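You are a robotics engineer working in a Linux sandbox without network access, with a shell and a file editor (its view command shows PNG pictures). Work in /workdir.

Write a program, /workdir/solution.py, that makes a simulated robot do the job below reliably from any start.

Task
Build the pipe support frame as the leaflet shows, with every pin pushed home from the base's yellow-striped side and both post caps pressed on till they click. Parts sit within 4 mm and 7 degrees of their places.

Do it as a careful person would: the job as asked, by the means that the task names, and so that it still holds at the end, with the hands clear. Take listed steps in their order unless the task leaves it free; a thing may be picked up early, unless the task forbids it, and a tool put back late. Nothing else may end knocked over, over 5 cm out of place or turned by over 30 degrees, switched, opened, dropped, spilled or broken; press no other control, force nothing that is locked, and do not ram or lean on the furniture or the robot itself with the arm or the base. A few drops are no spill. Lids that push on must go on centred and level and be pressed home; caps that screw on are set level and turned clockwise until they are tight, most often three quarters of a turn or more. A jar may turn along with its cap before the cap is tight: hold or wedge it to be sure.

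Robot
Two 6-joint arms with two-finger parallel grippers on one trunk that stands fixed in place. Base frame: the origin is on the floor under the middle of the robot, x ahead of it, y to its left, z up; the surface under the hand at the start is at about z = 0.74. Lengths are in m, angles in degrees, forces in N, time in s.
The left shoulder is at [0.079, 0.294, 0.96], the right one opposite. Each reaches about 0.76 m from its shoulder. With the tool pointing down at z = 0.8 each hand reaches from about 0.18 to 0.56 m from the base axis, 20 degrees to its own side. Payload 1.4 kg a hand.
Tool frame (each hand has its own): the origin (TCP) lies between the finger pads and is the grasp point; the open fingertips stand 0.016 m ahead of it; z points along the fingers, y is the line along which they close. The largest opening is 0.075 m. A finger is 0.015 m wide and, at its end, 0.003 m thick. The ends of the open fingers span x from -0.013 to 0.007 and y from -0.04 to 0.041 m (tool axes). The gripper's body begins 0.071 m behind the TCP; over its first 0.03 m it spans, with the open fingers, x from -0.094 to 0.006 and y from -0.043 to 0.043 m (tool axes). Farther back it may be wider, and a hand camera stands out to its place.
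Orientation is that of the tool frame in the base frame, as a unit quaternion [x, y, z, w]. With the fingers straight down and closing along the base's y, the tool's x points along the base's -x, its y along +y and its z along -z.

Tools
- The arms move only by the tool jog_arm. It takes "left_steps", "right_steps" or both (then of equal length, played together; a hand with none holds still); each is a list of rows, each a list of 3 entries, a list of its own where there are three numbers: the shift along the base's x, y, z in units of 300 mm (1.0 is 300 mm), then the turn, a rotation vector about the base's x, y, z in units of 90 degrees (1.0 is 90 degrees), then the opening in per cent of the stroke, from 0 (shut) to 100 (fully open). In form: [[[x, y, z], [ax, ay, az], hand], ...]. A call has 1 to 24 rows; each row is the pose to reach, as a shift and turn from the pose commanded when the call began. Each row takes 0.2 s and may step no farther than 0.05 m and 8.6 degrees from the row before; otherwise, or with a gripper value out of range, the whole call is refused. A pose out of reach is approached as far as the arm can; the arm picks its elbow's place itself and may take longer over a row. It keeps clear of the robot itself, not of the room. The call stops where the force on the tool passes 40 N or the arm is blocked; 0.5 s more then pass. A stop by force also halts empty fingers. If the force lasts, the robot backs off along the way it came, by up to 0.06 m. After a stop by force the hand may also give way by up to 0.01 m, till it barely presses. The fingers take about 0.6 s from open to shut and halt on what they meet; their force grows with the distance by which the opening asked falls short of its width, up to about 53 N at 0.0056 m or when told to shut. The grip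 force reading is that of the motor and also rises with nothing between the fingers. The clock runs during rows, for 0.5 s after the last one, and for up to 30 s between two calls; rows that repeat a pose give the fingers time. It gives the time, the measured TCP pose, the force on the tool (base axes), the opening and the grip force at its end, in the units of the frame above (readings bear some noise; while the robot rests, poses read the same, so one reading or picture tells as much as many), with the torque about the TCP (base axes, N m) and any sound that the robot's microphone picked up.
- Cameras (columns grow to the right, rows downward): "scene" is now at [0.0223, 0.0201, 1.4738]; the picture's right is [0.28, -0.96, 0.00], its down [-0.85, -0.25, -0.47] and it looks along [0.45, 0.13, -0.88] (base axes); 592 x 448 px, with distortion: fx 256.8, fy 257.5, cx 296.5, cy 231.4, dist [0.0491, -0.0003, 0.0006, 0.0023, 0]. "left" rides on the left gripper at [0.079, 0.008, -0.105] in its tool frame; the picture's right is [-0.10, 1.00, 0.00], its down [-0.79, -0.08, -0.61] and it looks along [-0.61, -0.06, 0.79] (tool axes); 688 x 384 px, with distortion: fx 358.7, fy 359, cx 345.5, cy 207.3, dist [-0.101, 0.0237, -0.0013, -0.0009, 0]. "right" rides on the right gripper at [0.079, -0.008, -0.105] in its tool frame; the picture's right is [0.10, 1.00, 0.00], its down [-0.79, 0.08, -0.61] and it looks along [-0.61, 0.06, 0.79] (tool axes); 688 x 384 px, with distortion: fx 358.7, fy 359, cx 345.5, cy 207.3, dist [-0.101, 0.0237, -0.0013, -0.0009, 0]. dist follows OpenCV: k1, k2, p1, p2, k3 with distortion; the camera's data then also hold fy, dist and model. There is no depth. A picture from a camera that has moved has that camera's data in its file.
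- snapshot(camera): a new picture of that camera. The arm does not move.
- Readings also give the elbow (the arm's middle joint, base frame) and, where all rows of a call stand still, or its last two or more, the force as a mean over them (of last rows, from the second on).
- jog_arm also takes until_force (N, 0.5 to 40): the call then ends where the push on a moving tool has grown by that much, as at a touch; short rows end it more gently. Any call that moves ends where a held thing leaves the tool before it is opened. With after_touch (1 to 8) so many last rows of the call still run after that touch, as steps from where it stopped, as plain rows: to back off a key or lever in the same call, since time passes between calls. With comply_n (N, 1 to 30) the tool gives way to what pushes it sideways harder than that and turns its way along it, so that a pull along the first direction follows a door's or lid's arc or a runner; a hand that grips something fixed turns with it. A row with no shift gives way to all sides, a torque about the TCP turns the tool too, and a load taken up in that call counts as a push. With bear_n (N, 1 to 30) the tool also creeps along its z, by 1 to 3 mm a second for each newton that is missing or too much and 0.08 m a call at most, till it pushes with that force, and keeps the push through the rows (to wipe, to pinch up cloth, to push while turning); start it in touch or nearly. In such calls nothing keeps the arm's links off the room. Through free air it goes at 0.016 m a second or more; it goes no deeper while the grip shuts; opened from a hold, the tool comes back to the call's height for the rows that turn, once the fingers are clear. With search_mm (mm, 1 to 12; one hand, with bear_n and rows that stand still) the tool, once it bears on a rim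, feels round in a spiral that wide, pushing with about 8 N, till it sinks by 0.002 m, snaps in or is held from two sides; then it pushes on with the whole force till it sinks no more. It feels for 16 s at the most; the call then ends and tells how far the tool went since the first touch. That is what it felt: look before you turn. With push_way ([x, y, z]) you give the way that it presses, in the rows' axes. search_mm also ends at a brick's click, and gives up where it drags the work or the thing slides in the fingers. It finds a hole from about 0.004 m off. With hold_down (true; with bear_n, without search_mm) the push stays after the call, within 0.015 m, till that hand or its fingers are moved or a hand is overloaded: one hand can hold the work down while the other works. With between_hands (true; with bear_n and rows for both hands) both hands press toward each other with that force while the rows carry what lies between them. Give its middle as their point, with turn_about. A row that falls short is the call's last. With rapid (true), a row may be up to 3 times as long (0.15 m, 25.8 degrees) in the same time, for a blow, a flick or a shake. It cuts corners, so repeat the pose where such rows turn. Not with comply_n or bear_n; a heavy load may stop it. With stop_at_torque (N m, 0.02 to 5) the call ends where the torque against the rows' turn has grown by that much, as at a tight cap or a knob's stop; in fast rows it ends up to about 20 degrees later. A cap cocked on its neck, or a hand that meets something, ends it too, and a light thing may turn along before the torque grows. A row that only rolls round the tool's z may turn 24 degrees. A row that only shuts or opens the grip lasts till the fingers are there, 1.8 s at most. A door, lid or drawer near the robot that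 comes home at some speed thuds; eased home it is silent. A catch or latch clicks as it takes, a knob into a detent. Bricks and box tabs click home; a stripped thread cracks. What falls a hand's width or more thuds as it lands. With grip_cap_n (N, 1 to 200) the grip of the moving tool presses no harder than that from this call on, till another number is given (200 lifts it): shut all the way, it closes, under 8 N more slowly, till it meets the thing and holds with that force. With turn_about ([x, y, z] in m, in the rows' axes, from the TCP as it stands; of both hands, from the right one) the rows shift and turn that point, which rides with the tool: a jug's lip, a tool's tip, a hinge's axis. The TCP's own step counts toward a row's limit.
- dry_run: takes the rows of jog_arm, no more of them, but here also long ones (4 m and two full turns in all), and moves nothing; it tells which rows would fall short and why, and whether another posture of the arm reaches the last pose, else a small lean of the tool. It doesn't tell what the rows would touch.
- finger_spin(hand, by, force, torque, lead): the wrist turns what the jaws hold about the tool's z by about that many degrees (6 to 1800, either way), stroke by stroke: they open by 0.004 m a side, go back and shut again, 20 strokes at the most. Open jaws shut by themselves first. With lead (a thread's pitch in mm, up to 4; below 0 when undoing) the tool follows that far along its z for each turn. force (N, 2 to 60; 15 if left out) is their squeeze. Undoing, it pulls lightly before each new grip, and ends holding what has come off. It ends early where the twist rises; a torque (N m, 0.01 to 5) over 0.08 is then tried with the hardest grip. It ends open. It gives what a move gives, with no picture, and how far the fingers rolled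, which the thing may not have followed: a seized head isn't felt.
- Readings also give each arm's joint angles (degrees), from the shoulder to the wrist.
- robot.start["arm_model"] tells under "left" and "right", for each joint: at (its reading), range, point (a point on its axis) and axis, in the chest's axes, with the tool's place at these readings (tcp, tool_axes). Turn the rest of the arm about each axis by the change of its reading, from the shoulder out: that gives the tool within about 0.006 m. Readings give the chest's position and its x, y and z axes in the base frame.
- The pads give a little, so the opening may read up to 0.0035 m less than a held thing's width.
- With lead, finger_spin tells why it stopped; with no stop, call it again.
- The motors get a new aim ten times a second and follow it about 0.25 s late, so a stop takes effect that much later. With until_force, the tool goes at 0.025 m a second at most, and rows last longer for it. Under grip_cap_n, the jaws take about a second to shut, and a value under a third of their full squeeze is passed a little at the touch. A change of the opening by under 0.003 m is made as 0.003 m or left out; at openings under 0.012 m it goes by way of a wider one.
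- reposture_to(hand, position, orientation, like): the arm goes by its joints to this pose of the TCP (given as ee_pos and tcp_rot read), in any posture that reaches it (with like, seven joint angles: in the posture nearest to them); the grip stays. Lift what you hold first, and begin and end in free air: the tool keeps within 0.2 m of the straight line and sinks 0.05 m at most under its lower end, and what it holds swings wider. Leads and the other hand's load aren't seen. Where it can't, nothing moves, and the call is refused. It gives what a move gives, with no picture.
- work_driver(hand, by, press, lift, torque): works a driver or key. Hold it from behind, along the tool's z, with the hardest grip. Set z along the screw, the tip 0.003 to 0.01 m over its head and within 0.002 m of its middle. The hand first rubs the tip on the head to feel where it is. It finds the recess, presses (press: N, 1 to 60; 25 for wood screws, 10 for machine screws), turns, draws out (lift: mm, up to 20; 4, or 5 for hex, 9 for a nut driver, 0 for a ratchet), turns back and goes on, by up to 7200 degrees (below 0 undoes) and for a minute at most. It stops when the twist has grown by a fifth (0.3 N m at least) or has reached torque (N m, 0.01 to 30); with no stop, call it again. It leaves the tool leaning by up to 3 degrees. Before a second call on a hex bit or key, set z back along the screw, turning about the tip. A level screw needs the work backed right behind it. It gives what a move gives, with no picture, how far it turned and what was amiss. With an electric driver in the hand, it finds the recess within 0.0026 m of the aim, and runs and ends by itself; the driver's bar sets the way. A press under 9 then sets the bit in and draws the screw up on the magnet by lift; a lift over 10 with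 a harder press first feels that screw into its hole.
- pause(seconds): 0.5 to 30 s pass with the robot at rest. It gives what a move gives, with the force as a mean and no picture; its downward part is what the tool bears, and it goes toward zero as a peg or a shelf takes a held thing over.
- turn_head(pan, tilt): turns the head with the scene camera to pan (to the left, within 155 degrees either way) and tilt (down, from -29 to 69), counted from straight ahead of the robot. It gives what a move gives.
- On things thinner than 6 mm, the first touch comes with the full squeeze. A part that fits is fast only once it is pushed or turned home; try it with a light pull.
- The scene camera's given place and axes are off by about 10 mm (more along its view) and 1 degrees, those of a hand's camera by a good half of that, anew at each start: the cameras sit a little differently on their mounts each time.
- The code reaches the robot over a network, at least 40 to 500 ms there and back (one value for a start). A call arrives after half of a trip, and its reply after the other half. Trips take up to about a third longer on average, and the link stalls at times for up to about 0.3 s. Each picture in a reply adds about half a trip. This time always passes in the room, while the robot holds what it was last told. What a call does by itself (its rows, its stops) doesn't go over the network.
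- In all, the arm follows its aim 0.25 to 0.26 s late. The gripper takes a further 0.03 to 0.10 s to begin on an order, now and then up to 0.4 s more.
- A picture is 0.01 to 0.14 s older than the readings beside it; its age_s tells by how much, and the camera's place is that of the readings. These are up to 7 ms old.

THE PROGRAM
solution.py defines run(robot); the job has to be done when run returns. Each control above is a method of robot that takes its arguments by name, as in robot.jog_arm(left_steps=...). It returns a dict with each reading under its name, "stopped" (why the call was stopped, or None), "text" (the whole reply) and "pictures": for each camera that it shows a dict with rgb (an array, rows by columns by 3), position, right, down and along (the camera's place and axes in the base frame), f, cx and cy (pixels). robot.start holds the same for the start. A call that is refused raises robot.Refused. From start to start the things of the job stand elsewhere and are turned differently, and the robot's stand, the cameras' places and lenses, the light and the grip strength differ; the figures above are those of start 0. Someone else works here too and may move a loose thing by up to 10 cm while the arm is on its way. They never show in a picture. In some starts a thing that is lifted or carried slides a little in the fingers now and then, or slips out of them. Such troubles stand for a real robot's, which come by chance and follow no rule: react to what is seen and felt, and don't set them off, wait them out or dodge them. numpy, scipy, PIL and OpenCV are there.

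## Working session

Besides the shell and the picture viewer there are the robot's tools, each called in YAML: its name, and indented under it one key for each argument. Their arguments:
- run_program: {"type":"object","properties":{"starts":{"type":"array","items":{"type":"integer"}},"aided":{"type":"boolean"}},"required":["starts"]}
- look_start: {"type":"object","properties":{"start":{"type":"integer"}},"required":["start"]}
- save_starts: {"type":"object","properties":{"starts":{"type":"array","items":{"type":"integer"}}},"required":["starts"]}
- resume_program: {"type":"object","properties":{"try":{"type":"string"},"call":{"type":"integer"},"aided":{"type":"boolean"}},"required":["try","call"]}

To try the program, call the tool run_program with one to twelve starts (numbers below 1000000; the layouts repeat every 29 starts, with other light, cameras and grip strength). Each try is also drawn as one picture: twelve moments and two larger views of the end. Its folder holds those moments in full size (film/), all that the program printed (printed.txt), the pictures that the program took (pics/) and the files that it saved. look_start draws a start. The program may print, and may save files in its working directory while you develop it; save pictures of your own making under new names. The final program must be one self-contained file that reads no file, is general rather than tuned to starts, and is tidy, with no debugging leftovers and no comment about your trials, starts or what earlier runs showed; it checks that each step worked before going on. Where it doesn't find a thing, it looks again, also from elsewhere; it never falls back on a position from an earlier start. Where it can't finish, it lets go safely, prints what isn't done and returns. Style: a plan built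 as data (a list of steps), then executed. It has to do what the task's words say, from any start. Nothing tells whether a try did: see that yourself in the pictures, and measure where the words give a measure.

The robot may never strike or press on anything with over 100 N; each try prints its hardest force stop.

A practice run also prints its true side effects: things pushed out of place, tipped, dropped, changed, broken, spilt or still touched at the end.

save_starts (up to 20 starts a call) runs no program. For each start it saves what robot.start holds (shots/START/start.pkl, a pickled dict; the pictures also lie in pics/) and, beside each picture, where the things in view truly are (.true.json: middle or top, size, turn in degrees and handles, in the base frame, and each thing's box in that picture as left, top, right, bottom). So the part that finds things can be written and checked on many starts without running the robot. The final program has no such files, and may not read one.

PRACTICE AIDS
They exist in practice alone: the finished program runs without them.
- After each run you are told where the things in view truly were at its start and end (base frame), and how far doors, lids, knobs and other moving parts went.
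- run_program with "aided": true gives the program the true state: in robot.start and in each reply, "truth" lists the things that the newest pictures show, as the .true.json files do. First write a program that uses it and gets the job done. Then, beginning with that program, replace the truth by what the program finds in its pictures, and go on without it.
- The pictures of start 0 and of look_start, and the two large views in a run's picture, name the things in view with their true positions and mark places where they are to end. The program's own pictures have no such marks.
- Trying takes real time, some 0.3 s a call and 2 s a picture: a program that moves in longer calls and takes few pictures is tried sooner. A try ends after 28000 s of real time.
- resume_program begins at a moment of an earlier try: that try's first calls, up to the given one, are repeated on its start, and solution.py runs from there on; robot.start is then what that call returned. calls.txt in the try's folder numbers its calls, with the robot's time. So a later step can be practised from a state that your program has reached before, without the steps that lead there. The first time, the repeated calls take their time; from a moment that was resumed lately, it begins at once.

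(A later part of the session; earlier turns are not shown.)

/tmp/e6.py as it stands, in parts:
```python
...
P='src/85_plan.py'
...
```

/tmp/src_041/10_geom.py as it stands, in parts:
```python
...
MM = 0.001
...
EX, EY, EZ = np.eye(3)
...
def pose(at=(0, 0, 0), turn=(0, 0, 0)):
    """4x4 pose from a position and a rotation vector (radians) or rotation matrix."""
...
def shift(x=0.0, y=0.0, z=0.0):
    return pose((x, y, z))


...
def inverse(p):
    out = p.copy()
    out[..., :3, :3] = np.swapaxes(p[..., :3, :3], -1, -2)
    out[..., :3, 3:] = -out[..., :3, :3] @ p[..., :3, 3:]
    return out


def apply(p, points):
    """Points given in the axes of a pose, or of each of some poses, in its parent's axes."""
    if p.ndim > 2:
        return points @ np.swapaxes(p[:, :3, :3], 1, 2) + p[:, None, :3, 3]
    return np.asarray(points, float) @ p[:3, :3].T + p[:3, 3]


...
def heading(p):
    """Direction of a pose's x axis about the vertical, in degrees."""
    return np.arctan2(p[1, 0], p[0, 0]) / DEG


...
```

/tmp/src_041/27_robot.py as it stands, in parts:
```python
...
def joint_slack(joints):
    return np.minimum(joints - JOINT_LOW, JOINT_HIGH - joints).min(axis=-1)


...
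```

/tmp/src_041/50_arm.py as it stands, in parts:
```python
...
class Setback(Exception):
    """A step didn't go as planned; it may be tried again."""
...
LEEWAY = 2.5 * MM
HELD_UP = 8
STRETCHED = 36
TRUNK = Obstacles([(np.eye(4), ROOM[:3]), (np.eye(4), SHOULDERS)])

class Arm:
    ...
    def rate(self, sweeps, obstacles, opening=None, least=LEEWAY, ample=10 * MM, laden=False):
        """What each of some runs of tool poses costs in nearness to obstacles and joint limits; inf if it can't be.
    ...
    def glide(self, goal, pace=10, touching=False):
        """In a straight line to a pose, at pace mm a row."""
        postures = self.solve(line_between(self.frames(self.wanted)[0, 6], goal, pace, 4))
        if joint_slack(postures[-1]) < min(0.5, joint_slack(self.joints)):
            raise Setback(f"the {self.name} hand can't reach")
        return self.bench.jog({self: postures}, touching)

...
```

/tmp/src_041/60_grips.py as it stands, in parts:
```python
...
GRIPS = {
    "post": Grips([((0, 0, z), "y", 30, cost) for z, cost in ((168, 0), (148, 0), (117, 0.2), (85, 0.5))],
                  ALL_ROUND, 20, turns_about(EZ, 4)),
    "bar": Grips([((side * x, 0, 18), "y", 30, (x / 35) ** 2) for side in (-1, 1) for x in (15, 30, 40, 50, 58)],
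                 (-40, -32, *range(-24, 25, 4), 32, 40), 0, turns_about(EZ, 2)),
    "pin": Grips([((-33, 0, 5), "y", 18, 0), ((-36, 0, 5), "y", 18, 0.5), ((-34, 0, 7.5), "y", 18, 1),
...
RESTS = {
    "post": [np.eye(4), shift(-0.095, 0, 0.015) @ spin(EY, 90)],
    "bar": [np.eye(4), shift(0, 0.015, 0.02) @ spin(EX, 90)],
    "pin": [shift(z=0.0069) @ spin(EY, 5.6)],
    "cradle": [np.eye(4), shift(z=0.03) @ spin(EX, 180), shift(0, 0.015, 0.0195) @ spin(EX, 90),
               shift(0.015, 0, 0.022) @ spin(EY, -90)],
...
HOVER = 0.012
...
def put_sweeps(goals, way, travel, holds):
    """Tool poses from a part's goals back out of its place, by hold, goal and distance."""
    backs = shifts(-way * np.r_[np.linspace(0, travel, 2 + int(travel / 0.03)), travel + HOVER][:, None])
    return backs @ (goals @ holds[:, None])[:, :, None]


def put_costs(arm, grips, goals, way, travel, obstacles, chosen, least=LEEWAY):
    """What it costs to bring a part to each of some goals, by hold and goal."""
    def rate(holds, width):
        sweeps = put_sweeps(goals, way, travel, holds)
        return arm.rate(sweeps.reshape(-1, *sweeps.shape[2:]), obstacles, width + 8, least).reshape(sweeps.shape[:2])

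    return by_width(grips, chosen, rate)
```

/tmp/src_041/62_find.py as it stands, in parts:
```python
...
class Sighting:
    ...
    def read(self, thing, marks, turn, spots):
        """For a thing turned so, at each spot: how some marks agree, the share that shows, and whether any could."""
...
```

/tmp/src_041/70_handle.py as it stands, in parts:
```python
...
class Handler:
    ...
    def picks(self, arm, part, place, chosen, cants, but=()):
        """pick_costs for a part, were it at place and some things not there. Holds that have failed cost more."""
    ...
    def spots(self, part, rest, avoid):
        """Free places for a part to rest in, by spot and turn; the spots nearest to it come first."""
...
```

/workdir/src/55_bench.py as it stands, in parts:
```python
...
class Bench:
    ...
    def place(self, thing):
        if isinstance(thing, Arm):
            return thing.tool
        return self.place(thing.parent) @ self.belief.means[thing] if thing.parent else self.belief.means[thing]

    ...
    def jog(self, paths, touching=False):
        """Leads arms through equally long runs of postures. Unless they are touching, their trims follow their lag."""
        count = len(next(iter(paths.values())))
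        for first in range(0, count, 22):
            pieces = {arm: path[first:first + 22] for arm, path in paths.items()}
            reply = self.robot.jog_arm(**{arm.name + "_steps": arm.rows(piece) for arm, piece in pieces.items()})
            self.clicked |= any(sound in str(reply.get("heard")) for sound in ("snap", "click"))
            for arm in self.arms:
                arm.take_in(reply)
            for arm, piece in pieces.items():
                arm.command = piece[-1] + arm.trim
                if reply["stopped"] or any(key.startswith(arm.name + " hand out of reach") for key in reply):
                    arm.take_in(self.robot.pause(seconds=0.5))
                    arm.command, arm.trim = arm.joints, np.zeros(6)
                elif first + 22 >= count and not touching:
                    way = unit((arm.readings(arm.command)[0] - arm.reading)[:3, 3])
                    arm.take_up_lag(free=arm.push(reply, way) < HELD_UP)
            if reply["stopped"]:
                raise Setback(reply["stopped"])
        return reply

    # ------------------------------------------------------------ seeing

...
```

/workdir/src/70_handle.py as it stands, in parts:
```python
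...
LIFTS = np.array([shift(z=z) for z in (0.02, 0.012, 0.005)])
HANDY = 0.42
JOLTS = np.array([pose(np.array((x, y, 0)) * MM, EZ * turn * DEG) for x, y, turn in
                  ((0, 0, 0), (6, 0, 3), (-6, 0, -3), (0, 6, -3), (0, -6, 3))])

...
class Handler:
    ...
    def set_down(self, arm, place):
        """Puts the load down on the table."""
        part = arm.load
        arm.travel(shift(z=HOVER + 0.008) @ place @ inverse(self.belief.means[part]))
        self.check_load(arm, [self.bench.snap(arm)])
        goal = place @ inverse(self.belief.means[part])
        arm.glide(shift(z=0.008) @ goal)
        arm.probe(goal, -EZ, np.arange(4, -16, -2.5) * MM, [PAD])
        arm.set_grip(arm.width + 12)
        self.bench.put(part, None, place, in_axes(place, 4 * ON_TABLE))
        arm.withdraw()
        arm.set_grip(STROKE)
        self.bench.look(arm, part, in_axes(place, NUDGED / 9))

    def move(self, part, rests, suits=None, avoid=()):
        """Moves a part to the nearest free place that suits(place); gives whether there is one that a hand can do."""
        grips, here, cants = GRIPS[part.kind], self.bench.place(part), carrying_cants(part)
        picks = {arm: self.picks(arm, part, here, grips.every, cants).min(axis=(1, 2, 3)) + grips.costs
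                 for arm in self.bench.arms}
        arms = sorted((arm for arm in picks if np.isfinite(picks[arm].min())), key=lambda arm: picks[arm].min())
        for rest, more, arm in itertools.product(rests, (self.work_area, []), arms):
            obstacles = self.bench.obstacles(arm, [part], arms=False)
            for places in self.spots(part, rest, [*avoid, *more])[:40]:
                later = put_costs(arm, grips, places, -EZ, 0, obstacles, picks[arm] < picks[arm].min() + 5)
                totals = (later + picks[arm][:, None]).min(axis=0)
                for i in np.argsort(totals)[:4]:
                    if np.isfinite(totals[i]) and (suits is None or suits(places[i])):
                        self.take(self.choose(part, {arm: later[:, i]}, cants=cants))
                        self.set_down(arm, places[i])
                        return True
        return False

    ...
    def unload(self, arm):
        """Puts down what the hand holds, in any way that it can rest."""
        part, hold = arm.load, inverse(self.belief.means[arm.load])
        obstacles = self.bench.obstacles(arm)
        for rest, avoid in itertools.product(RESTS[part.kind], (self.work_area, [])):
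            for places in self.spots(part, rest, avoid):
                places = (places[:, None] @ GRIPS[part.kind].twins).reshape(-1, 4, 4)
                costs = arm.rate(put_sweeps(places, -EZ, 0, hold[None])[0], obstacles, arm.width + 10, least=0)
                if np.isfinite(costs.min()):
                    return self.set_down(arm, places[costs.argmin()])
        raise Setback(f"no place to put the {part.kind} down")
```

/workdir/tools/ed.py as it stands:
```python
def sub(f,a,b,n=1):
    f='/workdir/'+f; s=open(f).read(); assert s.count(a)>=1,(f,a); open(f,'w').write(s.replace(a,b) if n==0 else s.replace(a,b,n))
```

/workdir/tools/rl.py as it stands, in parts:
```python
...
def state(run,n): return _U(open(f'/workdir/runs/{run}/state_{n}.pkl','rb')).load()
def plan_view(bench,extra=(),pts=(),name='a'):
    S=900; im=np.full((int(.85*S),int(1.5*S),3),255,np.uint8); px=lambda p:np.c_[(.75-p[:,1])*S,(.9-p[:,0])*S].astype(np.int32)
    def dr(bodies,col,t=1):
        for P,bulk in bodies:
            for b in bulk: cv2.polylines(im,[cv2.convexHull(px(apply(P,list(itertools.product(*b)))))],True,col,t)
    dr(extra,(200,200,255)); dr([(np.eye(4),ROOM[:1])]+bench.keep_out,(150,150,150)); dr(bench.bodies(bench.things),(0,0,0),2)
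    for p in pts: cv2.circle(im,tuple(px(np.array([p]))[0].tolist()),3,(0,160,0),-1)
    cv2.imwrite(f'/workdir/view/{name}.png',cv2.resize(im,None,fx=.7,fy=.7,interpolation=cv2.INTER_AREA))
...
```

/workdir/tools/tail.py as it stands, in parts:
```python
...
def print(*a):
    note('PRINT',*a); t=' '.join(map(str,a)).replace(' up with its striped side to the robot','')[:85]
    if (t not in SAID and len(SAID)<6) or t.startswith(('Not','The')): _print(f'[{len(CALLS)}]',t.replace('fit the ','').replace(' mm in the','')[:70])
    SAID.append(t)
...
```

```bash
cd /workdir; cat src/60_grips.py; sed -n 55,116p src/27_robot.py
```

```text
# ---------------------------------------------------------------- ways to hold the parts, and their places

PAD = np.array([-1, 0, 6]) * MM
FINGERTIP = np.array([1, 0, 16]) * MM
FINGER_END = np.array([(-4, 0, 16), (7, 0, 16)]) * MM
JAWS = {"y": np.eye(4), "-y": spin(EZ, 180), "x": spin(EZ, 90), "z": spin(EX, 90), "-z": spin(EX, -90)}


class Grips:
    """The ways to hold or push a kind of part: the tool's poses in its axes, its widths there (mm) and their costs.

    Each way comes from a spot (point in mm, axis along which the jaws close, width, cost) and a lean
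    about that axis. The twins are the turns that leave the part looking the same.
    """

    def __init__(self, spots, leans, best_lean, twins, contact=PAD):
        ways = [(pose(np.array(point) * MM) @ JAWS[axis] @ tool_turn(0, lean) @ pose(-contact), width,
                 cost + min(((abs(lean) - best_lean) / 50) ** 2, 2))
                for point, axis, width, cost in spots for lean in leans]
        self.holds, self.widths, self.costs = map(np.array, zip(*ways))
        self.twins, self.every = np.array(twins), np.ones(len(ways), bool)


def turns_about(axis, count):
    return [spin(axis, 360 * i / count) for i in range(count)]


# How far (degrees) the jaws may be off level, and turned off a part's faces, as they close on a part
# that is to be built in, carried aside, or only dragged.
LEVEL = np.array([(0, 0)])
CANTS = np.array([(0, 0), (-9, 0), (9, 0)])
AWKWARD = np.array([sign * np.array(off) for off in ((17, 0), (25, 0), (0, 12), (0, 24)) for sign in (-1, 1)])
ALL_ROUND = range(-170, 181, 10)
GRIPS = {
    "post": Grips([((0, 0, z), "y", 30, cost) for z, cost in ((168, 0), (148, 0), (117, 0.2), (85, 0.5))],
                  ALL_ROUND, 20, turns_about(EZ, 4)),
    "bar": Grips([((side * x, 0, 18), "y", 30, (x / 35) ** 2) for side in (-1, 1) for x in (15, 30, 40, 50, 58)],
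                 (-40, -32, *range(-24, 25, 4), 32, 40), 0, turns_about(EZ, 2)),
    "pin": Grips([((-33, 0, 5), "y", 18, 0), ((-36, 0, 5), "y", 18, 0.5), ((-34, 0, 7.5), "y", 18, 1),
                  ((-30, 0, 7.5), "-y", 18, 1)],
                 (-30, -20, -10, 0, 10, *range(20, 51, 5)), 35, turns_about(EX, 36)),
    "cradle": Grips([((0, 0, 20), "y", 39, 0), ((0, 0, 27), "x", 44, 0.3),
                     ((12, 0, 13), "y", 39, 3), ((-12, 0, 20), "y", 39, 3), ((0, 0, 14), "x", 44, 3),
                     *(((x, y, 15), axis, 30, 4) for x, y in ((17, 15), (-17, 15), (17, -15)) for axis in ("z", "-z"))],
                    ALL_ROUND, 10, turns_about(EZ, 2)),
    "cap": Grips([((0, 0, 18), "y", 36, 0), ((14, 0, 7), "y", 36, 3),
                  *(((7, 0, CAP_HEIGHT / 2), axis, CAP_HEIGHT, 4) for axis in ("z", "-z"))],
                 ALL_ROUND, 10, turns_about(EZ, 4)),
}
PUSHES = {
    "post": Grips([((0, 0, POST_LENGTH), "y", 24, 0)], range(-20, 21, 10), 0, turns_about(EZ, 4), FINGERTIP),
    "bar": Grips([((x, 0, BAR_HEIGHT), "y", 12, abs(x) / 10) for x in (-30, -15, 15, 30)],
                 range(-30, 31, 10), 0, turns_about(EZ, 2), FINGERTIP),
    "pin": Grips([((-PIN_TIP - 2, 0, 0), "y", 0, 0)], range(30, 76, 5), 55, turns_about(EX, 36), FINGERTIP),
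    "cradle": Grips([((0, 0, 22), "y", 0, 0)], range(-30, 31, 10), 0, turns_about(EZ, 4), FINGERTIP),
    "cap": Grips([((0, 0, CAP_HEIGHT), "y", 0, 0)], range(-20, 21, 5), 0, turns_about(EZ, 24), FINGERTIP),
}
# How each kind can lie on the table; the first is the one from which it is built in.
RESTS = {
    "post": [np.eye(4), shift(-0.095, 0, 0.015) @ spin(EY, 90)],
    "bar": [np.eye(4), shift(0, 0.015, 0.02) @ spin(EX, 90)],
    "pin": [shift(z=0.0069) @ spin(EY, 5.6)],
    "cradle": [np.eye(4), shift(z=0.03) @ spin(EX, 180), shift(0, 0.015, 0.0195) @ spin(EX, 90),
               shift(0.015, 0, 0.022) @ spin(EY, -90)],
    "cap": [np.eye(4), shift(z=0.023) @ spin(EX, 180), shift(0.012, 0, 0.018) @ spin(EY, -90)],
}


@dataclass(eq=False)
class Slot:
    """A part's place in the base's axes. It slides in by `travel` (m) along `way`, led by the parts in `led_by`."""
    name: str
    kind: str
    place: np.ndarray
    way: np.ndarray
    travel: float
    led_by: tuple = ()
    part: Thing = None


def post_slot(side):
    return Slot(f"{SIDES[side]} post", "post", shift(side * POST_X * MM, 0, PLATE * MM), -EZ, (SOCKET_TOP - PLATE) * MM)


def pin_slot(post, hole):
    in_socket = PLATE + hole < SOCKET_TOP
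    face = SOCKET_HALF if in_socket else POST_HALF
    place = post.place @ shift(0, (-face - PIN_SHOULDER) * MM, hole * MM) @ spin(EZ, 90)
    return Slot(f"pin at {hole} mm in the {post.name}", "pin", place, EY, (PIN_TIP - PIN_SHOULDER) * MM,
                () if in_socket else (post,))


def bar_slot(name, posts, hole):
    place = shift(z=(PLATE + hole + HOLE) * MM)
    return Slot(f"{name} crossbar", "bar", place, -EZ, (POST_LENGTH - hole - HOLE) * MM, posts)


def cradle_slot(bar):
    place = bar.place @ shift(z=(BAR_HEIGHT - CRADLE_LEGS) * MM)
    return Slot(f"cradle on the {bar.name}", "cradle", place, -EZ, CRADLE_LEGS * MM, (bar,))


def cap_slot(post):
    place = post.place @ shift(z=(POST_LENGTH - CAP_PLUG) * MM)
    return Slot(f"cap on the {post.name}", "cap", place, -EZ, CAP_PLUG * MM, (post,))


SIDES = {-1: "left", 1: "right"}


def leaflet_slots():
    """The places in the order in which the leaflet fills them."""
    posts = tuple(post_slot(side) for side in SIDES)
    lower, upper = (bar_slot(name, posts, hole) for name, hole in zip(("lower", "upper"), RINGED_HOLES))
    return [*posts,
            *(pin_slot(post, POST_HOLES[0]) for post in posts),
            *(pin_slot(post, RINGED_HOLES[0]) for post in posts),
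            lower,
            cradle_slot(lower),
            *(pin_slot(post, RINGED_HOLES[1]) for post in posts),
            upper,
            cradle_slot(upper),
            *(cap_slot(post) for post in posts)]


HOVER = 0.012
PLAY = 14


def by_width(grips, chosen, rate):
    """Costs for the chosen ways to hold, rated in groups of one width; inf for the others."""
    costs = None
    for width in np.unique(grips.widths[chosen]):
        group = np.flatnonzero(chosen & (grips.widths == width))
        found = rate(grips.holds[group], width)
        costs = np.full((len(chosen), *found.shape[1:]), np.inf) if costs is None else costs
        costs[group] = found
    return costs


def pick_sweeps(place, holds, twins, cants):
    """Tool poses up from a part at place, by hold, twin, cant, way out and distance. Steep jaws grip less deep."""
    tools = place @ twins @ holds[:, None]
    axes = unit(np.cross(tools[..., :3, 1], EZ))
    turns = (axes[:, :, None] * cants[:, :1] + EZ * cants[:, 1:]) * DEG
    turns = Rotation.from_rotvec(turns.reshape(-1, 3)).as_matrix()
    canted = np.repeat(tools[:, :, None], len(cants), axis=2) @ pose(PAD)
    canted[..., :3, :3] = turns.reshape(*canted.shape[:3], 3, 3) @ canted[..., :3, :3]
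    backs = shifts(-PAD - 0.5 * MM * np.maximum(np.abs(cants[:, :1]) - CANTS.max(), 0) * EZ)
    return ways_out((canted @ backs).reshape(-1, 4, 4), 0.05).reshape(*tools.shape[:2], len(cants), 3, 4, 4, 4)


def pick_costs(arm, grips, place, obstacles, chosen, cants):
    """What it costs to take a part from place, by hold, twin, cant and way in."""
    def rate(holds, width):
        sweeps = pick_sweeps(place, holds, grips.twins, cants)
        cost = np.full(sweeps.shape[:4], np.inf)
        jaws = sweeps[:, :, 0, 0, 0, 2, :3]
        live = (np.abs(jaws[..., 1]) < (0.3 if len(grips.twins) > 4 else 0.72)) & (jaws[..., 2] < 0.1)
        if live.any():
            rated = arm.rate(sweeps[live].reshape(-1, 4, 4, 4), obstacles, width + PLAY)
            cost[live] = rated.reshape(-1, *cost.shape[2:])
        return cost + (8 * jaws[..., 1, None, None]) ** 2 + ((cants / (9, 15)) ** 2).sum(axis=1, keepdims=True)

    return by_width(grips, chosen, rate)


def put_sweeps(goals, way, travel, holds):
    """Tool poses from a part's goals back out of its place, by hold, goal and distance."""
    backs = shifts(-way * np.r_[np.linspace(0, travel, 2 + int(travel / 0.03)), travel + HOVER][:, None])
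    return backs @ (goals @ holds[:, None])[:, :, None]


def put_costs(arm, grips, goals, way, travel, obstacles, chosen, least=LEEWAY):
    """What it costs to bring a part to each of some goals, by hold and goal."""
    def rate(holds, width):
        sweeps = put_sweeps(goals, way, travel, holds)
        return arm.rate(sweeps.reshape(-1, *sweeps.shape[2:]), obstacles, width + 8, least).reshape(sweeps.shape[:2])

    return by_width(grips, chosen, rate)


def joints_for(side, tools):
    """Joint angles of the flawless arm for each tool pose; out of reach, the arm is stretched."""
    x, z = tools[:, :3, 0], tools[:, :3, 2]
    wrist = tools[:, :3, 3] - 0.1663 * z - 0.044 * x - [0.06, 0.3 * side, 0.96]
    out = unit(wrist * [1, 1, 0])
    pitch = np.arctan2(-z[:, 2], (z * out).sum(1))
    sideways = np.arcsin(np.clip((z * np.cross(EZ, out)).sum(1), -1, 1))
    r, v = (wrist * out).sum(1) - 0.02 - 0.074 * np.cos(pitch), wrist[:, 2] + 0.074 * np.sin(pitch)
    upper, fore = 0.264, np.hypot(0.245, 0.06)
    bend = np.arccos(np.clip((r * r + v * v - upper ** 2 - fore ** 2) / (2 * upper * fore), -1, 1))
    shoulder = np.arctan2(r, v) - np.arctan2(fore * np.sin(bend), upper + fore * np.cos(bend))
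    elbow = bend + np.arctan2(0.06, 0.245)
    level = -np.sin(pitch)[:, None] * out - np.cos(pitch)[:, None] * EZ
    roll = np.arctan2((x * np.cross(z, level)).sum(1), (x * level).sum(1))
    return np.column_stack([-side * np.arctan2(out[:, 1], out[:, 0]), shoulder, elbow,
                            pitch - shoulder - elbow + np.pi / 2, np.pi / 2 + side * sideways, -side * roll]) / DEG


def joint_slack(joints):
    return np.minimum(joints - JOINT_LOW, JOINT_HIGH - joints).min(axis=-1)


def finger_thickness(z):
    return np.interp(z, (-56, -46, -14, 16), (27, 22, 8, 3))


def hand_skin(opening):
    """Points all over the fingers and the gripper's body, in tool axes."""
    rim = np.vstack([beads(a, b, 8 if max(a[1], b[1]) > 0 else 14)[1:]
                     for a, b in zip(FINGER_PROFILE, FINGER_PROFILE[1:] + FINGER_PROFILE[:1])])
    x, z = np.vstack([rim, [(-5, 0), (-10, -15), (-25, -18), (-10, -35), (-30, -35)]]).T
    fingers = [np.column_stack([x, side * (opening / 2 + depth * finger_thickness(z)), z])
               for side in (-1, 1) for depth in (0, 1)]
    return np.vstack(fingers + [box_edges(GRIPPER_BODY, 18), [(x, 0, -55) for x in range(-80, 0, 16)]]) * MM


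@lru_cache(maxsize=None)
def hand_shape(opening):
    """The fingers as their own camera sees them, in tool axes."""
    s = Shape(2.5, ((-24, 7), (-opening / 2 - 8, opening / 2 + 8), (-3, 16)),
              ((-60, 7), (-opening / 2 - 16, opening / 2 + 16), (-30, -3)),
              ((-94, 7), (-opening / 2 - 27, opening / 2 + 27), (-56, -30)), GRIPPER_BODY)
    for side in (-1, 1):
        tip_out, tip_in, back, slope, knee, root = (
            np.array([x, side * (y + opening / 2), z]) for x, y, z in
            ((6.04, 2.9, 14.15), (6.04, 0.12, 14.15), (-5.8, -0.36, 12.63), (-40.19, 1.43, -25), (6.79, 7.37, -14),
             (6.62, 21.04, -46)))
        for a, b, out in ((tip_out, knee, side * EY), (knee, root, side * EY), (back, slope, -side * EY),
                          (tip_in, back, -side * EY), (tip_in, tip_out, (0.8, 0, 0.6))):
            s.line(a, b, (0.6, 0, -0.8), out, cue=DARKER, kind=s.DECAL)
    return s


@lru_cache(maxsize=None)
def hand_solids(opening):
    tip = ((7, 16), (-4, 16), (7, -14), (-37, -14))
    wedge = ((7, -14), (-37, -14), (-56, -30), (7, -56), (-56, -56))
    heel = ((-50, -29), (-94, -37), (-94, -56), (-50, -56))
    return [Solid([np.array([x, side * (opening / 2 + y), z]) * MM for x, z in piece for y in (0, finger_thickness(z))])
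            for side in (-1, 1) for piece in (tip, wedge, heel)] + [box(*GRIPPER_BODY)]
```

```bash
cd /workdir; tools/py tools/jl.py 042_start376 right 559 565 2>&1 | cut -c1-200; cat tools/jl.py
```

```text
560 jog_arm 6 [0.523, 0.0232, 0.8383] J [27.6, 58.8, 0.0, 53.6, 54.4, 79.6, 106.7] F [0.1, -0.6, -6.7] w 30  [] last [0.0, -0.001, 0.06]
562 jog_arm 11 [0.539, 0.1512, 1.0924] J [39.6, 49.9, 0.0, 31.8, 42.5, 90.7, 94.6] F [12.3, 10.1, -0.4] w 30  [] last [0.018, 0.127, 0.267]
563 jog_arm 22 [0.4448, 0.158, 1.0503] J [46.7, 54.6, 0.0, 18.1, 64.1, 90.4, 54.2] F [2.4, 2.2, -5.0] w 30  [('right hand out of reach, appro', "row 9 (row 9: the arm can't take that pose from this po
564 pause  [0.4448, 0.158, 1.0504] J [46.7, 54.6, 0.0, 18.1, 64.1, 90.4, 54.2] F [2.6, 1.5, -4.6] w 30  [] last 
Traceback (most recent call last):
  File "/workdir/tools/jl.py", line 6, in <module>
    n,k,r=L[i]
          ~^^^
IndexError: list index out of range
from rl import *
np.set_printoptions(precision=3)
import sys
L=load(sys.argv[1])['calls']; a=sys.argv[2]
for i in range(int(sys.argv[3]),int(sys.argv[4])):
    n,k,r=L[i]
    if a+'_ee_pos' in r and n!='snapshot':
        s=k.get(a+'_steps')
        print(i+1,n,len(s) if s else '',r[a+'_ee_pos'],'J',r[a+'_joint angles'],'F',r[a+'_wrist_force'],'w',round(r[a+'_width']*1000),(r['stopped'] or '')[:20],[ (x[:30],str(v)[:150]) for x,v in r.items() if 'reach' in x or 'heard' in x], 'last', np.round(np.array(s[-1][0])*.3,3).tolist() if s else '')
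```

```bash
cd /workdir; sed -n 1,54p src/27_robot.py; cat src/45_space.py; grep -l "out of reach" runs/0[34]*/notes.txt | wc -l; grep -h "out of reach" runs/0[34]*/notes.txt | cut -c1-200 | tail -12
```

```text
# ---------------------------------------------------------------- the robot's build (mm)

TABLE = 0.74
STROKE = 75
DOWN = spin(EY, 180)
REST = np.array([0, 0, 90, 0, 90, 0])
JOINT_LOW = np.array([-120, -60, 22, -88, 15, -118])
JOINT_HIGH = np.array([120, 118, 175, 88, 165, 118])
LEVERS = np.array([0.45, 0.45, 0.38, 0.28, 0.2, 0.14]) * DEG
STIFFNESS = np.array([4.7, 6, 6, 0.3, 0.3, 0.3])
FREE_LAG = np.array([0.5, 0.8, 1, 2.2, 2.2, 1.2])
MOUNTS = {"left": pose(np.array([79.25, 7.56, -105.39]) * MM, np.array([-28.46, -31.33, 91.77]) * DEG),
          "right": pose(np.array([79.25, -7.71, -103.74]) * MM, np.array([-30.57, -27.7, 81.12]) * DEG)}
FINGER_PROFILE = ((7, 16), (-3, 16), (-55, -30), (-94, -38), (-94, -56), (7, -56))
GRIPPER_BODY = (-94, 7), (-44, 44), (-88, -55)
# Limbs as (joint that carries it, end, end, radius), with the arm at rest and its shoulder on y = 0.
LIMBS = ((1, (80, 0, 1000), (80, 0, 1224), 50), (2, (80, 0, 1224), (140, 0, 1284), 50),
         (2, (140, 0, 1284), (325, 0, 1284), 42), (3, (325, 0, 1290), (399, 0, 1345), 38),
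         (4, (395, 0, 1284), (420, 0, 1284), 36), (5, (420, 0, 1284), (462, 0, 1284), 30),
         (5, (452, 0, 1250), (452, 0, 1175), 11), (5, (460, -6, 1161), (460, 6, 1161), 16),
         (5, (441, -8, 1154), (441, 8, 1154), 17))
UPPER_ARM = np.array([((32, 128), (-38, 38), (930, 1224))]) * MM
# The robot's stand, its camera pole, the table top and the room's bounds, in m.
ROOM = np.array([((-0.3, 0.162), (-0.44, 0.44), (0.78, 0.86)), ((-0.07, 0.01), (-0.04, 0.04), (0.86, 1.6)),
                 ((-0.07, 0.08), (-0.09, 0.09), (1.38, 1.6)), ((-1, 2), (-2, 2), (0, TABLE)),
                 ((0.9, 2), (-2, 2), (0, 2)), ((-1, 2), (0.9, 2), (0, 2)), ((-1, 2), (-2, -0.85), (0, 2))])
SHOULDERS = np.array([((-0.02, 0.108), (y - 0.06, y + 0.06), (0.86, 0.96)) for y in (-0.3, 0.3)])
STAND = box(*ROOM[0] / MM)


def tool_turn(yaw, pitch):
    """The tool pointing down, then pitched forward and turned about the vertical."""
    return spin(EZ, yaw) @ spin(EY, -pitch) @ DOWN


def rest_frames(side):
    """The six joints' frames (z along the axis) and the tool's, with the arm at rest; side is 1 for the left."""
    points = (60, 960), (80, 960), (80, 1224), (325, 1284), (399, 1284), (399, 1284), (565.3, 1240)
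    turns = (EX, 90 + 90 * side), *[(EX, -90)] * 3, (EX, 90 - 90 * side), (EY, -90 * side), (EY, 90)
    return np.array([shift(x * MM, 0.3 * side, z * MM) @ spin(*turn) for (x, z), turn in zip(points, turns)])


def chain(links, joints):
    """The frames of the six joints and of the tool, for each row of joint angles."""
    angles = (np.atleast_2d(joints) - REST) * DEG
    turns = np.tile(np.eye(4), (len(angles), 6, 1, 1))
    turns[..., 0, 0] = turns[..., 1, 1] = np.cos(angles)
    turns[..., 1, 0], turns[..., 0, 1] = np.sin(angles), -np.sin(angles)
    frames = [np.eye(4)]
    for j in range(6):
        frames.append(frames[-1] @ links[j] @ turns[:, j])
    return np.stack(frames[1:] + [frames[-1] @ links[6]], axis=1)


# ---------------------------------------------------------------- keeping clear

FAR = 0.05


class Obstacles:
    """Boxes, given as pairs of a pose and the limits of some boxes in its axes."""

    def __init__(self, bodies):
        bodies = [(np.eye(4), np.zeros((0, 3, 2))), *bodies]
        self.into = np.concatenate([inverse(place @ shifts(bulk.mean(axis=2))) for place, bulk in bodies])[:, :3]
        self.halves = np.concatenate([np.diff(bulk)[..., 0] / 2 for _, bulk in bodies])

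    @staticmethod
    def _depth(local, halves):
        over = np.abs(local) - halves
        return np.sqrt((np.maximum(over, 0) ** 2).sum(axis=-2)) + np.minimum(over.max(axis=-2), 0)

    def room(self, clouds):
        """The least distance (FAR at most) for each posture of some clouds: (frames, points, radius)."""
        least = np.full(len(clouds[0][0]), FAR)
        for frames, points, radius in clouds:
            middle = (points.min(axis=0) + points.max(axis=0)) / 2
            reach = np.linalg.norm(points - middle, axis=1).max() + radius + FAR
            near = self._depth(self.into @ (frames @ np.r_[middle, 1]).T, self.halves[..., None]) < reach
            points = np.vstack([points.T, np.ones(len(points))]).astype(np.float32)
            boxes, postures = np.nonzero(near)
            for first in range(0, len(boxes), 500):
                b, p = boxes[first:first + 500], postures[first:first + 500]
                local = (self.into[b] @ frames[p]).astype(np.float32) @ points
                depth = self._depth(local, self.halves[b, :, None].astype(np.float32))
                np.minimum.at(least, p, depth.min(axis=1) - radius)
        return least


def joint_line(a, b, pitch):
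    """Postures from a to b, both included, between which no part of the arm moves much over pitch."""
    return np.linspace(a, b, 2 + int(np.linalg.norm((b - a) * LEVERS) / pitch))


def way_out(posture, room, rng):
    """A trail of postures that leads from a tight place to where there is more room(postures)."""
    trail, best = [posture], room(posture[None])[0]
    for step in np.geomspace(0.004, 0.02, 12):
        if best > 0.03:
            break
        near = trail[-1] + step * unit(rng.normal(size=(40, 6))) / LEVERS
        rooms = np.where(joint_slack(near) > 1, room(near), -1)
        if rooms.max() > best:
            trail, best = trail + [near[rooms.argmax()]], rooms.max()
    return np.array(trail)


def find_route(start, goal, hints, spare, rng):
    """Corners of a short path in joint angles along which spare(postures) stays positive, or None.

    Where a leg turns out to be barred, all legs that pass close by that spot become dearer.
    """
    if spare(joint_line(start, goal, 0.01)).min() > 0:
        return [goal]
    along = np.clip(rng.uniform(-0.4, 1.4, size=(400, 1)), 0, 1)
    nodes = np.vstack([hints, start + along * (goal - start)
                       + rng.normal(size=(400, 6)) * rng.choice([8, 16, 28], size=(400, 1))])
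    nodes = nodes[joint_slack(nodes) > 1]
    nodes = np.vstack([start, goal, nodes[spare(nodes) > 0]])
    squares = (((nodes[:, None] - nodes) * LEVERS) ** 2).sum(axis=2) + 1e-9
    lengths, checked = squares ** 0.6 + 0.03, set()
    while len(checked) < 300:
        distance, before = dijkstra(lengths, indices=1, return_predecessors=True)
        if np.isinf(distance[0]):
            return None
        route = [0]
        while route[-1] != 1:
            route.append(before[route[-1]])
        for a, b in zip(route, route[1:]):
            if (a, b) not in checked:
                checked.add((a, b))
                leg = joint_line(nodes[a], nodes[b], 0.01)
                spares = spare(leg)
                if spares.min() <= 0:
                    away = (((nodes - leg[spares.argmin()]) * LEVERS) ** 2).sum(axis=1)
                    ahead = (away[:, None] - away + squares) / 2
                    share = np.clip(ahead / squares, 0, 1)
                    lengths += 0.08 * np.exp(-(away[:, None] - 2 * share * ahead + share ** 2 * squares) / 0.07 ** 2)
                    lengths[a, b] = lengths[b, a] = np.inf
                    break
        else:
            return list(nodes[route[1:]])
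    return None
5
[750] !! ["left hand out of reach, approached as far as the arm can: row 1 (row 1: the arm can't take that pose from this posture; short by 0.0 m and 3.0 degrees)"]
[141] !! ['left hand out of reach, approached as far as the arm can: row 4 (row 4: the arm would meet the other arm; short by 0.007 m and 0.0 degrees)']
[143] !! ['left hand out of reach, approached as far as the arm can: row 1 (row 1: the arm would meet the other arm; short by 0.006 m and 0.0 degrees)']
[145] !! ['left hand out of reach, approached as far as the arm can: row 1 (row 1: the arm would meet the other arm; short by 0.006 m and 0.0 degrees)']
[147] !! ['left hand out of reach, approached as far as the arm can: row 1 (row 1: the arm would meet the other arm; short by 0.006 m and 0.0 degrees)']
[149] !! ['left hand out of reach, approached as far as the arm can: row 1 (row 1: the arm would meet the other arm; short by 0.007 m and 0.0 degrees)']
[151] !! ['left hand out of reach, approached as far as the arm can: row 1 (row 1: the arm would meet the other arm; short by 0.006 m and 0.0 degrees)']
[90] !! ['right hand out of reach, approached as far as the arm can: row 1 (row 1: the arm is stretched; short by 0.0 m and 3.0 degrees)']
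[151] !! ["right hand out of reach, approached as far as the arm can: row 1 (row 1: the arm can't take that pose from this posture; short by 0.0 m and 3.0 degrees)"]
[169] !! ['left hand out of reach, approached as far as the arm can: row 1 (row 1: the arm would meet the other arm; short by 0.003 m and 0.0 degrees)']
[563] !! ["right hand out of reach, approached as far as the arm can: row 9 (row 9: the arm can't take that pose from this posture; short by 0.01 m and 6.0 degrees)"]
```

```bash
cd /workdir; cat > /tmp/e.py <<'E'
import sys; sys.path.insert(0,'tools')
from ed import sub
sub('src/50_arm.py','STRETCHED = 36\n','')
sub('src/27_robot.py','LEVERS = ','STRETCHED = 36\nLEVERS = ')
sub('src/45_space.py','nodes = nodes[joint_slack(nodes) > 1]','nodes = nodes[(joint_slack(nodes) > 1) & (nodes[:, 2] > STRETCHED - 4)]')
sub('src/55_bench.py','''            for arm, piece in pieces.items():
                arm.command = piece[-1] + arm.trim
                if reply["stopped"] or any(key.startswith(arm.name + " hand out of reach") for key in reply):
''','''            cut_short = reply["stopped"] or any("hand out of reach" in key for key in reply)
            for arm, piece in pieces.items():
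                arm.command = piece[-1] + arm.trim
                if cut_short:
''')
sub('src/55_bench.py','''                raise Setback(reply["stopped"])
        return reply''','''                raise Setback(reply["stopped"])
            if cut_short:
                break
        return reply''')
sub('src/70_handle.py','HANDY = 0.42\n','HANDY = 0.42\nLAST_STRETCH = 8 * MM\n')
sub('src/70_handle.py','shift(z=HOVER + 0.008) @ place @ inverse','shift(z=HOVER + LAST_STRETCH) @ place @ inverse')
sub('src/70_handle.py','arm.glide(shift(z=0.008) @ goal)','arm.glide(shift(z=LAST_STRETCH) @ goal)')
sub('src/70_handle.py','''                later = put_costs(arm, grips, places, -EZ, 0, obstacles, picks[arm] < picks[arm].min() + 5)
''','''                later = put_costs(arm, grips, places, -EZ, LAST_STRETCH, obstacles, picks[arm] < picks[arm].min() + 5)
''')
sub('src/70_handle.py','''        """Puts down what the hand holds, in any way that it can rest."""
        part, hold = arm.load, inverse(self.belief.means[arm.load])
        obstacles = self.bench.obstacles(arm)
        for rest, avoid in itertools.product(RESTS[part.kind], (self.work_area, [])):
            for places in self.spots(part, rest, avoid):
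                places = (places[:, None] @ GRIPS[part.kind].twins).reshape(-1, 4, 4)
                costs = arm.rate(put_sweeps(places, -EZ, 0, hold[None])[0], obstacles, arm.width + 10, least=0)
                if np.isfinite(costs.min()):
''','''        """Puts down what the hand holds, in any way that it can rest, or else tilted as it is."""
        part, hold = arm.load, inverse(self.belief.means[arm.load])
        obstacles, tilted = self.bench.obstacles(arm), pose(turn=self.bench.place(part)[:3, :3])
        rests = [*RESTS[part.kind], shift(z=-apply(tilted, part.shape.skin)[:, 2].min()) @ tilted]
        for rest, avoid, least in itertools.product(rests, (self.work_area, []), (LEEWAY, 0)):
            for places in self.spots(part, rest, avoid):
                places = (places[:, None] @ GRIPS[part.kind].twins).reshape(-1, 4, 4)
                costs = arm.rate(put_sweeps(places, -EZ, LAST_STRETCH, hold[None])[0], obstacles, arm.width + 10, least)
                if np.isfinite(costs.min()) and self.bench.rng.random() < 0.7:
''')
E
tools/py /tmp/e.py; grep -n "^def pose" -A8 src/10_geom.py; tools/n 042_start374 0 2000 | grep -n "PRINT\|DROP\|!!" | cut -c1-150 | head -30
```

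```text
28:def pose(at=(0, 0, 0), turn=(0, 0, 0)):
29-    """4x4 pose from a position and a rotation vector (radians) or rotation matrix."""
30-    out = np.eye(4)
31-    turn = np.asarray(turn, float)
32-    out[:3, :3] = turn if turn.ndim == 2 else cv2.Rodrigues(turn)[0]
33-    out[:3, 3] = at
34-    return out
35-
36-
164:[492] DROP cradle [0.556, -0.067, 0.934]
165:[493] !! ['heard: thud']
166:[495] PRINT fit the cradle on the lower crossbar: dropped
231:[798] DROP bar [0.309, -0.324, 0.879]
232:[801] PRINT fit the upper crossbar: dropped
242:[834] DROP bar [0.519, -0.279, 0.898]
243:[837] PRINT fit the upper crossbar: dropped
274:[896] PRINT fit the cradle on the upper crossbar: no cradle can be taken
286:[904] PRINT fit the cradle on the upper crossbar: no cradle can be taken
291:[907] PRINT fit the cradle on the upper crossbar: no cradle can be taken
295:[909] PRINT fit the cradle on the upper crossbar: no cradle can be taken
299:[911] PRINT fit the cradle on the upper crossbar: no cradle can be taken
303:[913] PRINT fit the cradle on the upper crossbar: no cradle can be taken
307:[915] PRINT fit the cradle on the upper crossbar: no cradle can be taken
311:[917] PRINT fit the cradle on the upper crossbar: no cradle can be taken
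312:[917] PRINT Not done: fit the cradle on the upper crossbar; fit the cap on the left post; fit the cap on the right post; check the pin at 30 mm in
```

```bash
cd /workdir; cat > /tmp/e.py <<'E'
import sys; sys.path.insert(0,'tools')
from ed import sub
sub('src/70_handle.py',' and self.bench.rng.random() < 0.7:',':')
E
tools/py /tmp/e.py; tools/build.sh; ls runs/042_start374/*.pkl runs/042_start374/pics | tail -5;  tools/n 042_start374 880 905 | cut -c1-200 | tail -22; cat > /tmp/a.py <<'E'
exec(open('tools/rl.py').read())
b,loc=state('042_start374',896); plan_view(b.bench)
for t in b.bench.things:
    if t.parent is None: P=b.bench.place(t); print(t.kind,(P[:3,3]*1000).round(),(P[:3,2]*100).round(),round(heading(P)))
E
tools/py /tmp/a.py 2>/dev/null
```

```text
966_scene.png
968_scene.json
968_scene.png
970_scene.json
970_scene.png
[889]   probe -> short 1.2 side [ 1.2 -0.4 -0. ]
[889] travel left [0.16, 0.5, 1.0]
[893] travel right [0.368, 0.052, 0.974]
[896]   inspect -> upper crossbar [-0.4  0.2  1.3]
[896] mount ======== cradle on the upper crossbar
[896] drag_out cradle
[896]   drag_out -> False [0.502, -0.085, 0.77]
[896] PRINT fit the cradle on the upper crossbar: no cradle can be taken
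[896] travel right [0.16, -0.5, 1.0]
[902]   review cap [0.549, -0.347, 0.74] 1 -> -1 [-0.21  1.  ]
[902]   search 902 cap new FOUND c0 [0.584, -0.38, 0.74] y75 t0 n117 sup 0.93 sur 1 col 0.86 sh 0.77 ok | [0.58, -0.38, 0.74] y15 t0 n117 sup 0.92 sur 2 col 0.87 sh 0.77 
[902] peer_at cap [0.549, -0.347, 0.74]
[902] travel right [0.396, -0.325, 0.889]
[904]   search 904 cap old none [0.848, -0.244, 0.74] y0 t0 n163 sup 0.28 sur 7 col 0.54 sh 0.79 no | [0.848, -0.252, 0.74] y30 t0 n165 sup 0.25 sur 8 col 0.51 sh 0.90 no
[904]   review cap [0.549, -0.347, 0.74] -1 -> -3 [-0.18  0.82]
[904]   search 904 cap old FOUND c1 [0.584, -0.38, 0.74] y75 t0 n124 sup 0.84 sur 1 col 0.92 sh 1.00 ok | [0.584, -0.38, 0.74] y0 t0 n124 sup 0.84 sur 1 col 0.92 sh 1.00 
[904] mount ======== cradle on the upper crossbar
[904] drag_out cradle
[904]   drag_out -> False [0.502, -0.085, 0.77]
[904] PRINT fit the cradle on the upper crossbar: no cradle can be taken
[904] travel right [0.16, -0.5, 1.0]
rack [ 388. -273.  740.] [ -0.  -0. 100.] 0
rack [392. 330. 740.] [ -0.   0. 100.] -1
leaflet [645.  10. 740.] [34.  0. 94.] 1
base [440.  60. 740.] [ -0.  -0. 100.] -98
holder [522. 263. 739.] [  0.  -0. 100.] 0
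holder [ 520. -209.  740.] [ -0.   0. 100.] 0
cap [569.  11. 740.] [  0.  -0. 100.] 90
cap [ 549. -347.  740.] [  0.  -0. 100.] 33
cradle [502. -85. 770.] [   0.    0. -100.] 149
```

View /workdir/view/a.png

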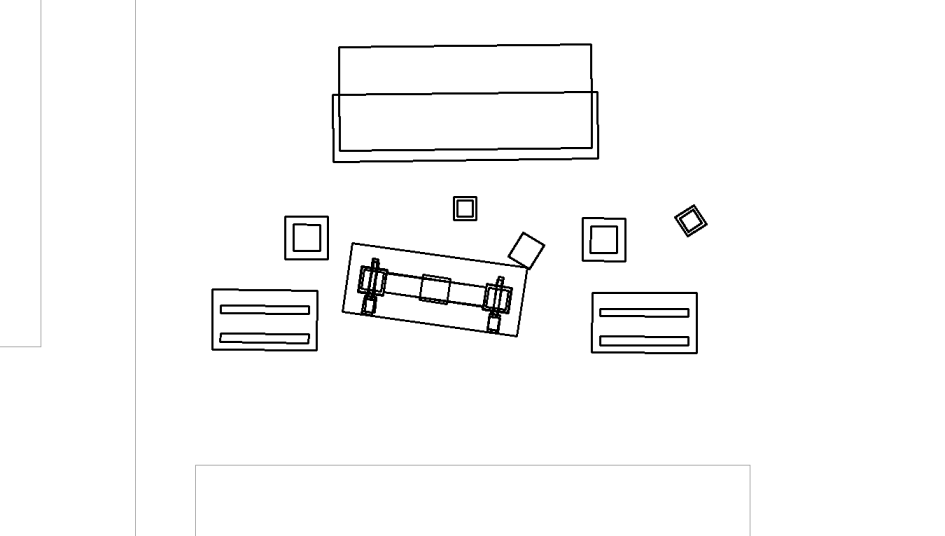

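```bash
cd /workdir; tools/n 042_start373 0 3000 | grep "PRINT\|DROP\|!!" | cut -c1-130 | uniq -f1 | head -30; ls runs/042_start373/film | tail -3; ls runs/042_start373/*.pkl; tools/n 042_start377 0 3000 | grep "PRINT\|DROP\|!!" | cut -c1-130 | uniq -f1 | head; ls runs/042_start377/*.pkl
```

```text
[504] DROP bar [0.383, -0.249, 0.955]
[505] !! ['heard: thud']
[507] PRINT fit the lower crossbar: dropped
[634] DROP cradle [0.516, -0.236, 0.942]
[635] !! ['heard: thud']
[637] PRINT fit the cradle on the lower crossbar: dropped
[712] DROP cradle [0.436, -0.057, 0.875]
[715] PRINT fit the cradle on the lower crossbar: dropped
[790] DROP cradle [0.463, -0.025, 0.97]
[791] !! ['heard: thud']
[793] PRINT fit the cradle on the lower crossbar: dropped
[1000] PRINT fit the cradle on the lower crossbar: no cradle can be taken
[1692] PRINT Not done: fit the cradle on the lower crossbar; fit the pin at 135 mm in the left post; fit the pin at 135 mm in the 
09_1944s.png
10_2426s.png
11_2752s.png
runs/042_start373/log.pkl
runs/042_start373/state_1000.pkl
runs/042_start373/state_1209.pkl
runs/042_start373/state_1375.pkl
runs/042_start373/state_1536.pkl
runs/042_start373/state_1691.pkl
runs/042_start373/state_507.pkl
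runs/042_start373/state_637.pkl
runs/042_start373/state_715.pkl
runs/042_start373/state_793.pkl
[609] DROP pin [0.345, 0.131, 0.82]
[612] PRINT fit the pin at 65 mm in the right post: dropped
[769] DROP bar [0.305, 0.299, 0.851]
[772] PRINT fit the lower crossbar: dropped
[1009] PRINT fit the pin at 135 mm in the right post: a pin isn't where it was
[1191] DROP bar [0.51, -0.184, 0.981]
[1192] !! ['heard: thud']
[1194] PRINT fit the upper crossbar: dropped
[1257] PRINT fit the upper crossbar: no bar is to be seen
[1399] PRINT fit the upper crossbar: no bar can be taken
runs/042_start377/log.pkl
runs/042_start377/state_1009.pkl
runs/042_start377/state_1194.pkl
runs/042_start377/state_1257.pkl
runs/042_start377/state_1321.pkl
runs/042_start377/state_1388.pkl
runs/042_start377/state_1399.pkl
runs/042_start377/state_1456.pkl
runs/042_start377/state_1522.pkl
runs/042_start377/state_1582.pkl
runs/042_start377/state_612.pkl
runs/042_start377/state_772.pkl
```

```bash
cd /workdir; tools/n 042_start373 790 1210 | grep -v "travel\|probe\|search\|review\|MOVED" | cut -c1-150 | head -50; cat > /tmp/a.py <<'E'
exec(open('tools/rl.py').read())
b,loc=state('042_start373',1000); plan_view(b.bench)
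for t in b.bench.things:
    if t.parent is None: P=b.bench.place(t); print(t.kind,(P[:3,3]*1000).round(),(P[:3,2]*100).round(),round(heading(P)))
E
tools/py /tmp/a.py 2>/dev/null | grep -v "pin\|rack\|holder"
```

```text
[790] DROP cradle [0.463, -0.025, 0.97]
[791] !! ['heard: thud']
[793] PRINT fit the cradle on the lower crossbar: dropped
[797] peer_at cradle [0.388, 0.093, 0.74]
[799] peer_at cradle [0.388, 0.093, 0.74]
[801] peer_at cradle [0.388, 0.093, 0.74]
[803] peer_at cap [0.388, 0.093, 0.74]
[805] peer_at cap [0.792, 0.3, 0.74]
[807] peer_at cap [0.612, 0.3, 0.74]
[809] peer_at cap [0.432, 0.3, 0.74]
[811] peer_at cap [0.252, 0.3, 0.74]
[813] peer_at cap [0.792, 0.08, 0.74]
[813] peer_at cap [0.612, 0.08, 0.74]
[815] peer_at cap [0.432, 0.08, 0.74]
[817] peer_at cap [0.252, 0.08, 0.74]
[819] peer_at cap [0.792, -0.14, 0.74]
[819] peer_at cap [0.612, -0.14, 0.74]
[824] peer_at cap [0.432, -0.14, 0.74]
[828] peer_at cap [0.252, -0.14, 0.74]
[830] peer_at cap [0.792, -0.36, 0.74]
[834] peer_at cap [0.612, -0.36, 0.74]
[838] peer_at cap [0.432, -0.36, 0.74]
[840] peer_at bar [0.376, -0.27, 0.761]
[842] peer_at cap [0.252, -0.36, 0.74]
[845] mount ======== cradle on the lower crossbar
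[845] take right cradle cost 9.2 hold 74 [12.  0. 13.] lean 150 twin 1 cant 0 way 1
[855]   pinch right 38.6
[858] set_down cradle [0.49, -0.4, 0.77]
[871] take right cradle cost 7.4 hold 176 [ 0.  0. 14.] lean 150 twin 0 cant 0 way 0
[882]   pinch right 43.2
[885] set_down cradle [0.61, -0.42, 0.77]
[897] take right cradle cost 7.2 hold 176 [ 0.  0. 14.] lean 150 twin 0 cant 0 way 0
[905]   pinch right 43.2
[908] set_down cradle [0.51, -0.4, 0.77]
[920] take right cradle cost 7.3 hold 176 [ 0.  0. 14.] lean 150 twin 0 cant 0 way 1
[933]   pinch right 43.2
[936] set_down cradle [0.61, -0.42, 0.77]
[948] take right cradle cost 7.4 hold 176 [ 0.  0. 14.] lean 150 twin 0 cant 0 way 0
[956]   pinch right 43.2
[959] set_down cradle [0.51, -0.4, 0.77]
[971] take right cradle cost 7.3 hold 176 [ 0.  0. 14.] lean 150 twin 0 cant 0 way 1
[984]   pinch right 43.2
[987] set_down cradle [0.61, -0.42, 0.77]
[1000] PRINT fit the cradle on the lower crossbar: no cradle can be taken
[1003] peer_at cradle [0.385, 0.094, 0.74]
[1005] peer_at cradle [0.385, 0.094, 0.74]
[1007] peer_at cradle [0.385, 0.094, 0.74]
[1009] peer_at cap [0.385, 0.094, 0.74]
[1011] peer_at cap [0.792, 0.3, 0.74]
[1015] peer_at cap [0.612, 0.3, 0.74]
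leaflet [ 550. -107.  740.] [35.  1. 94.] 2
base [441. -58. 740.] [ -0.  -0. 100.] -83
cap [575. 327. 740.] [  0.  -0. 100.] 89
bar [ 375. -270.  761.] [91. 41. -0.] 114
cap [ 316. -225.  739.] [ -0.   0. 100.] 11
cradle [ 613. -421.  770.] [   0.    0. -100.] 135
```

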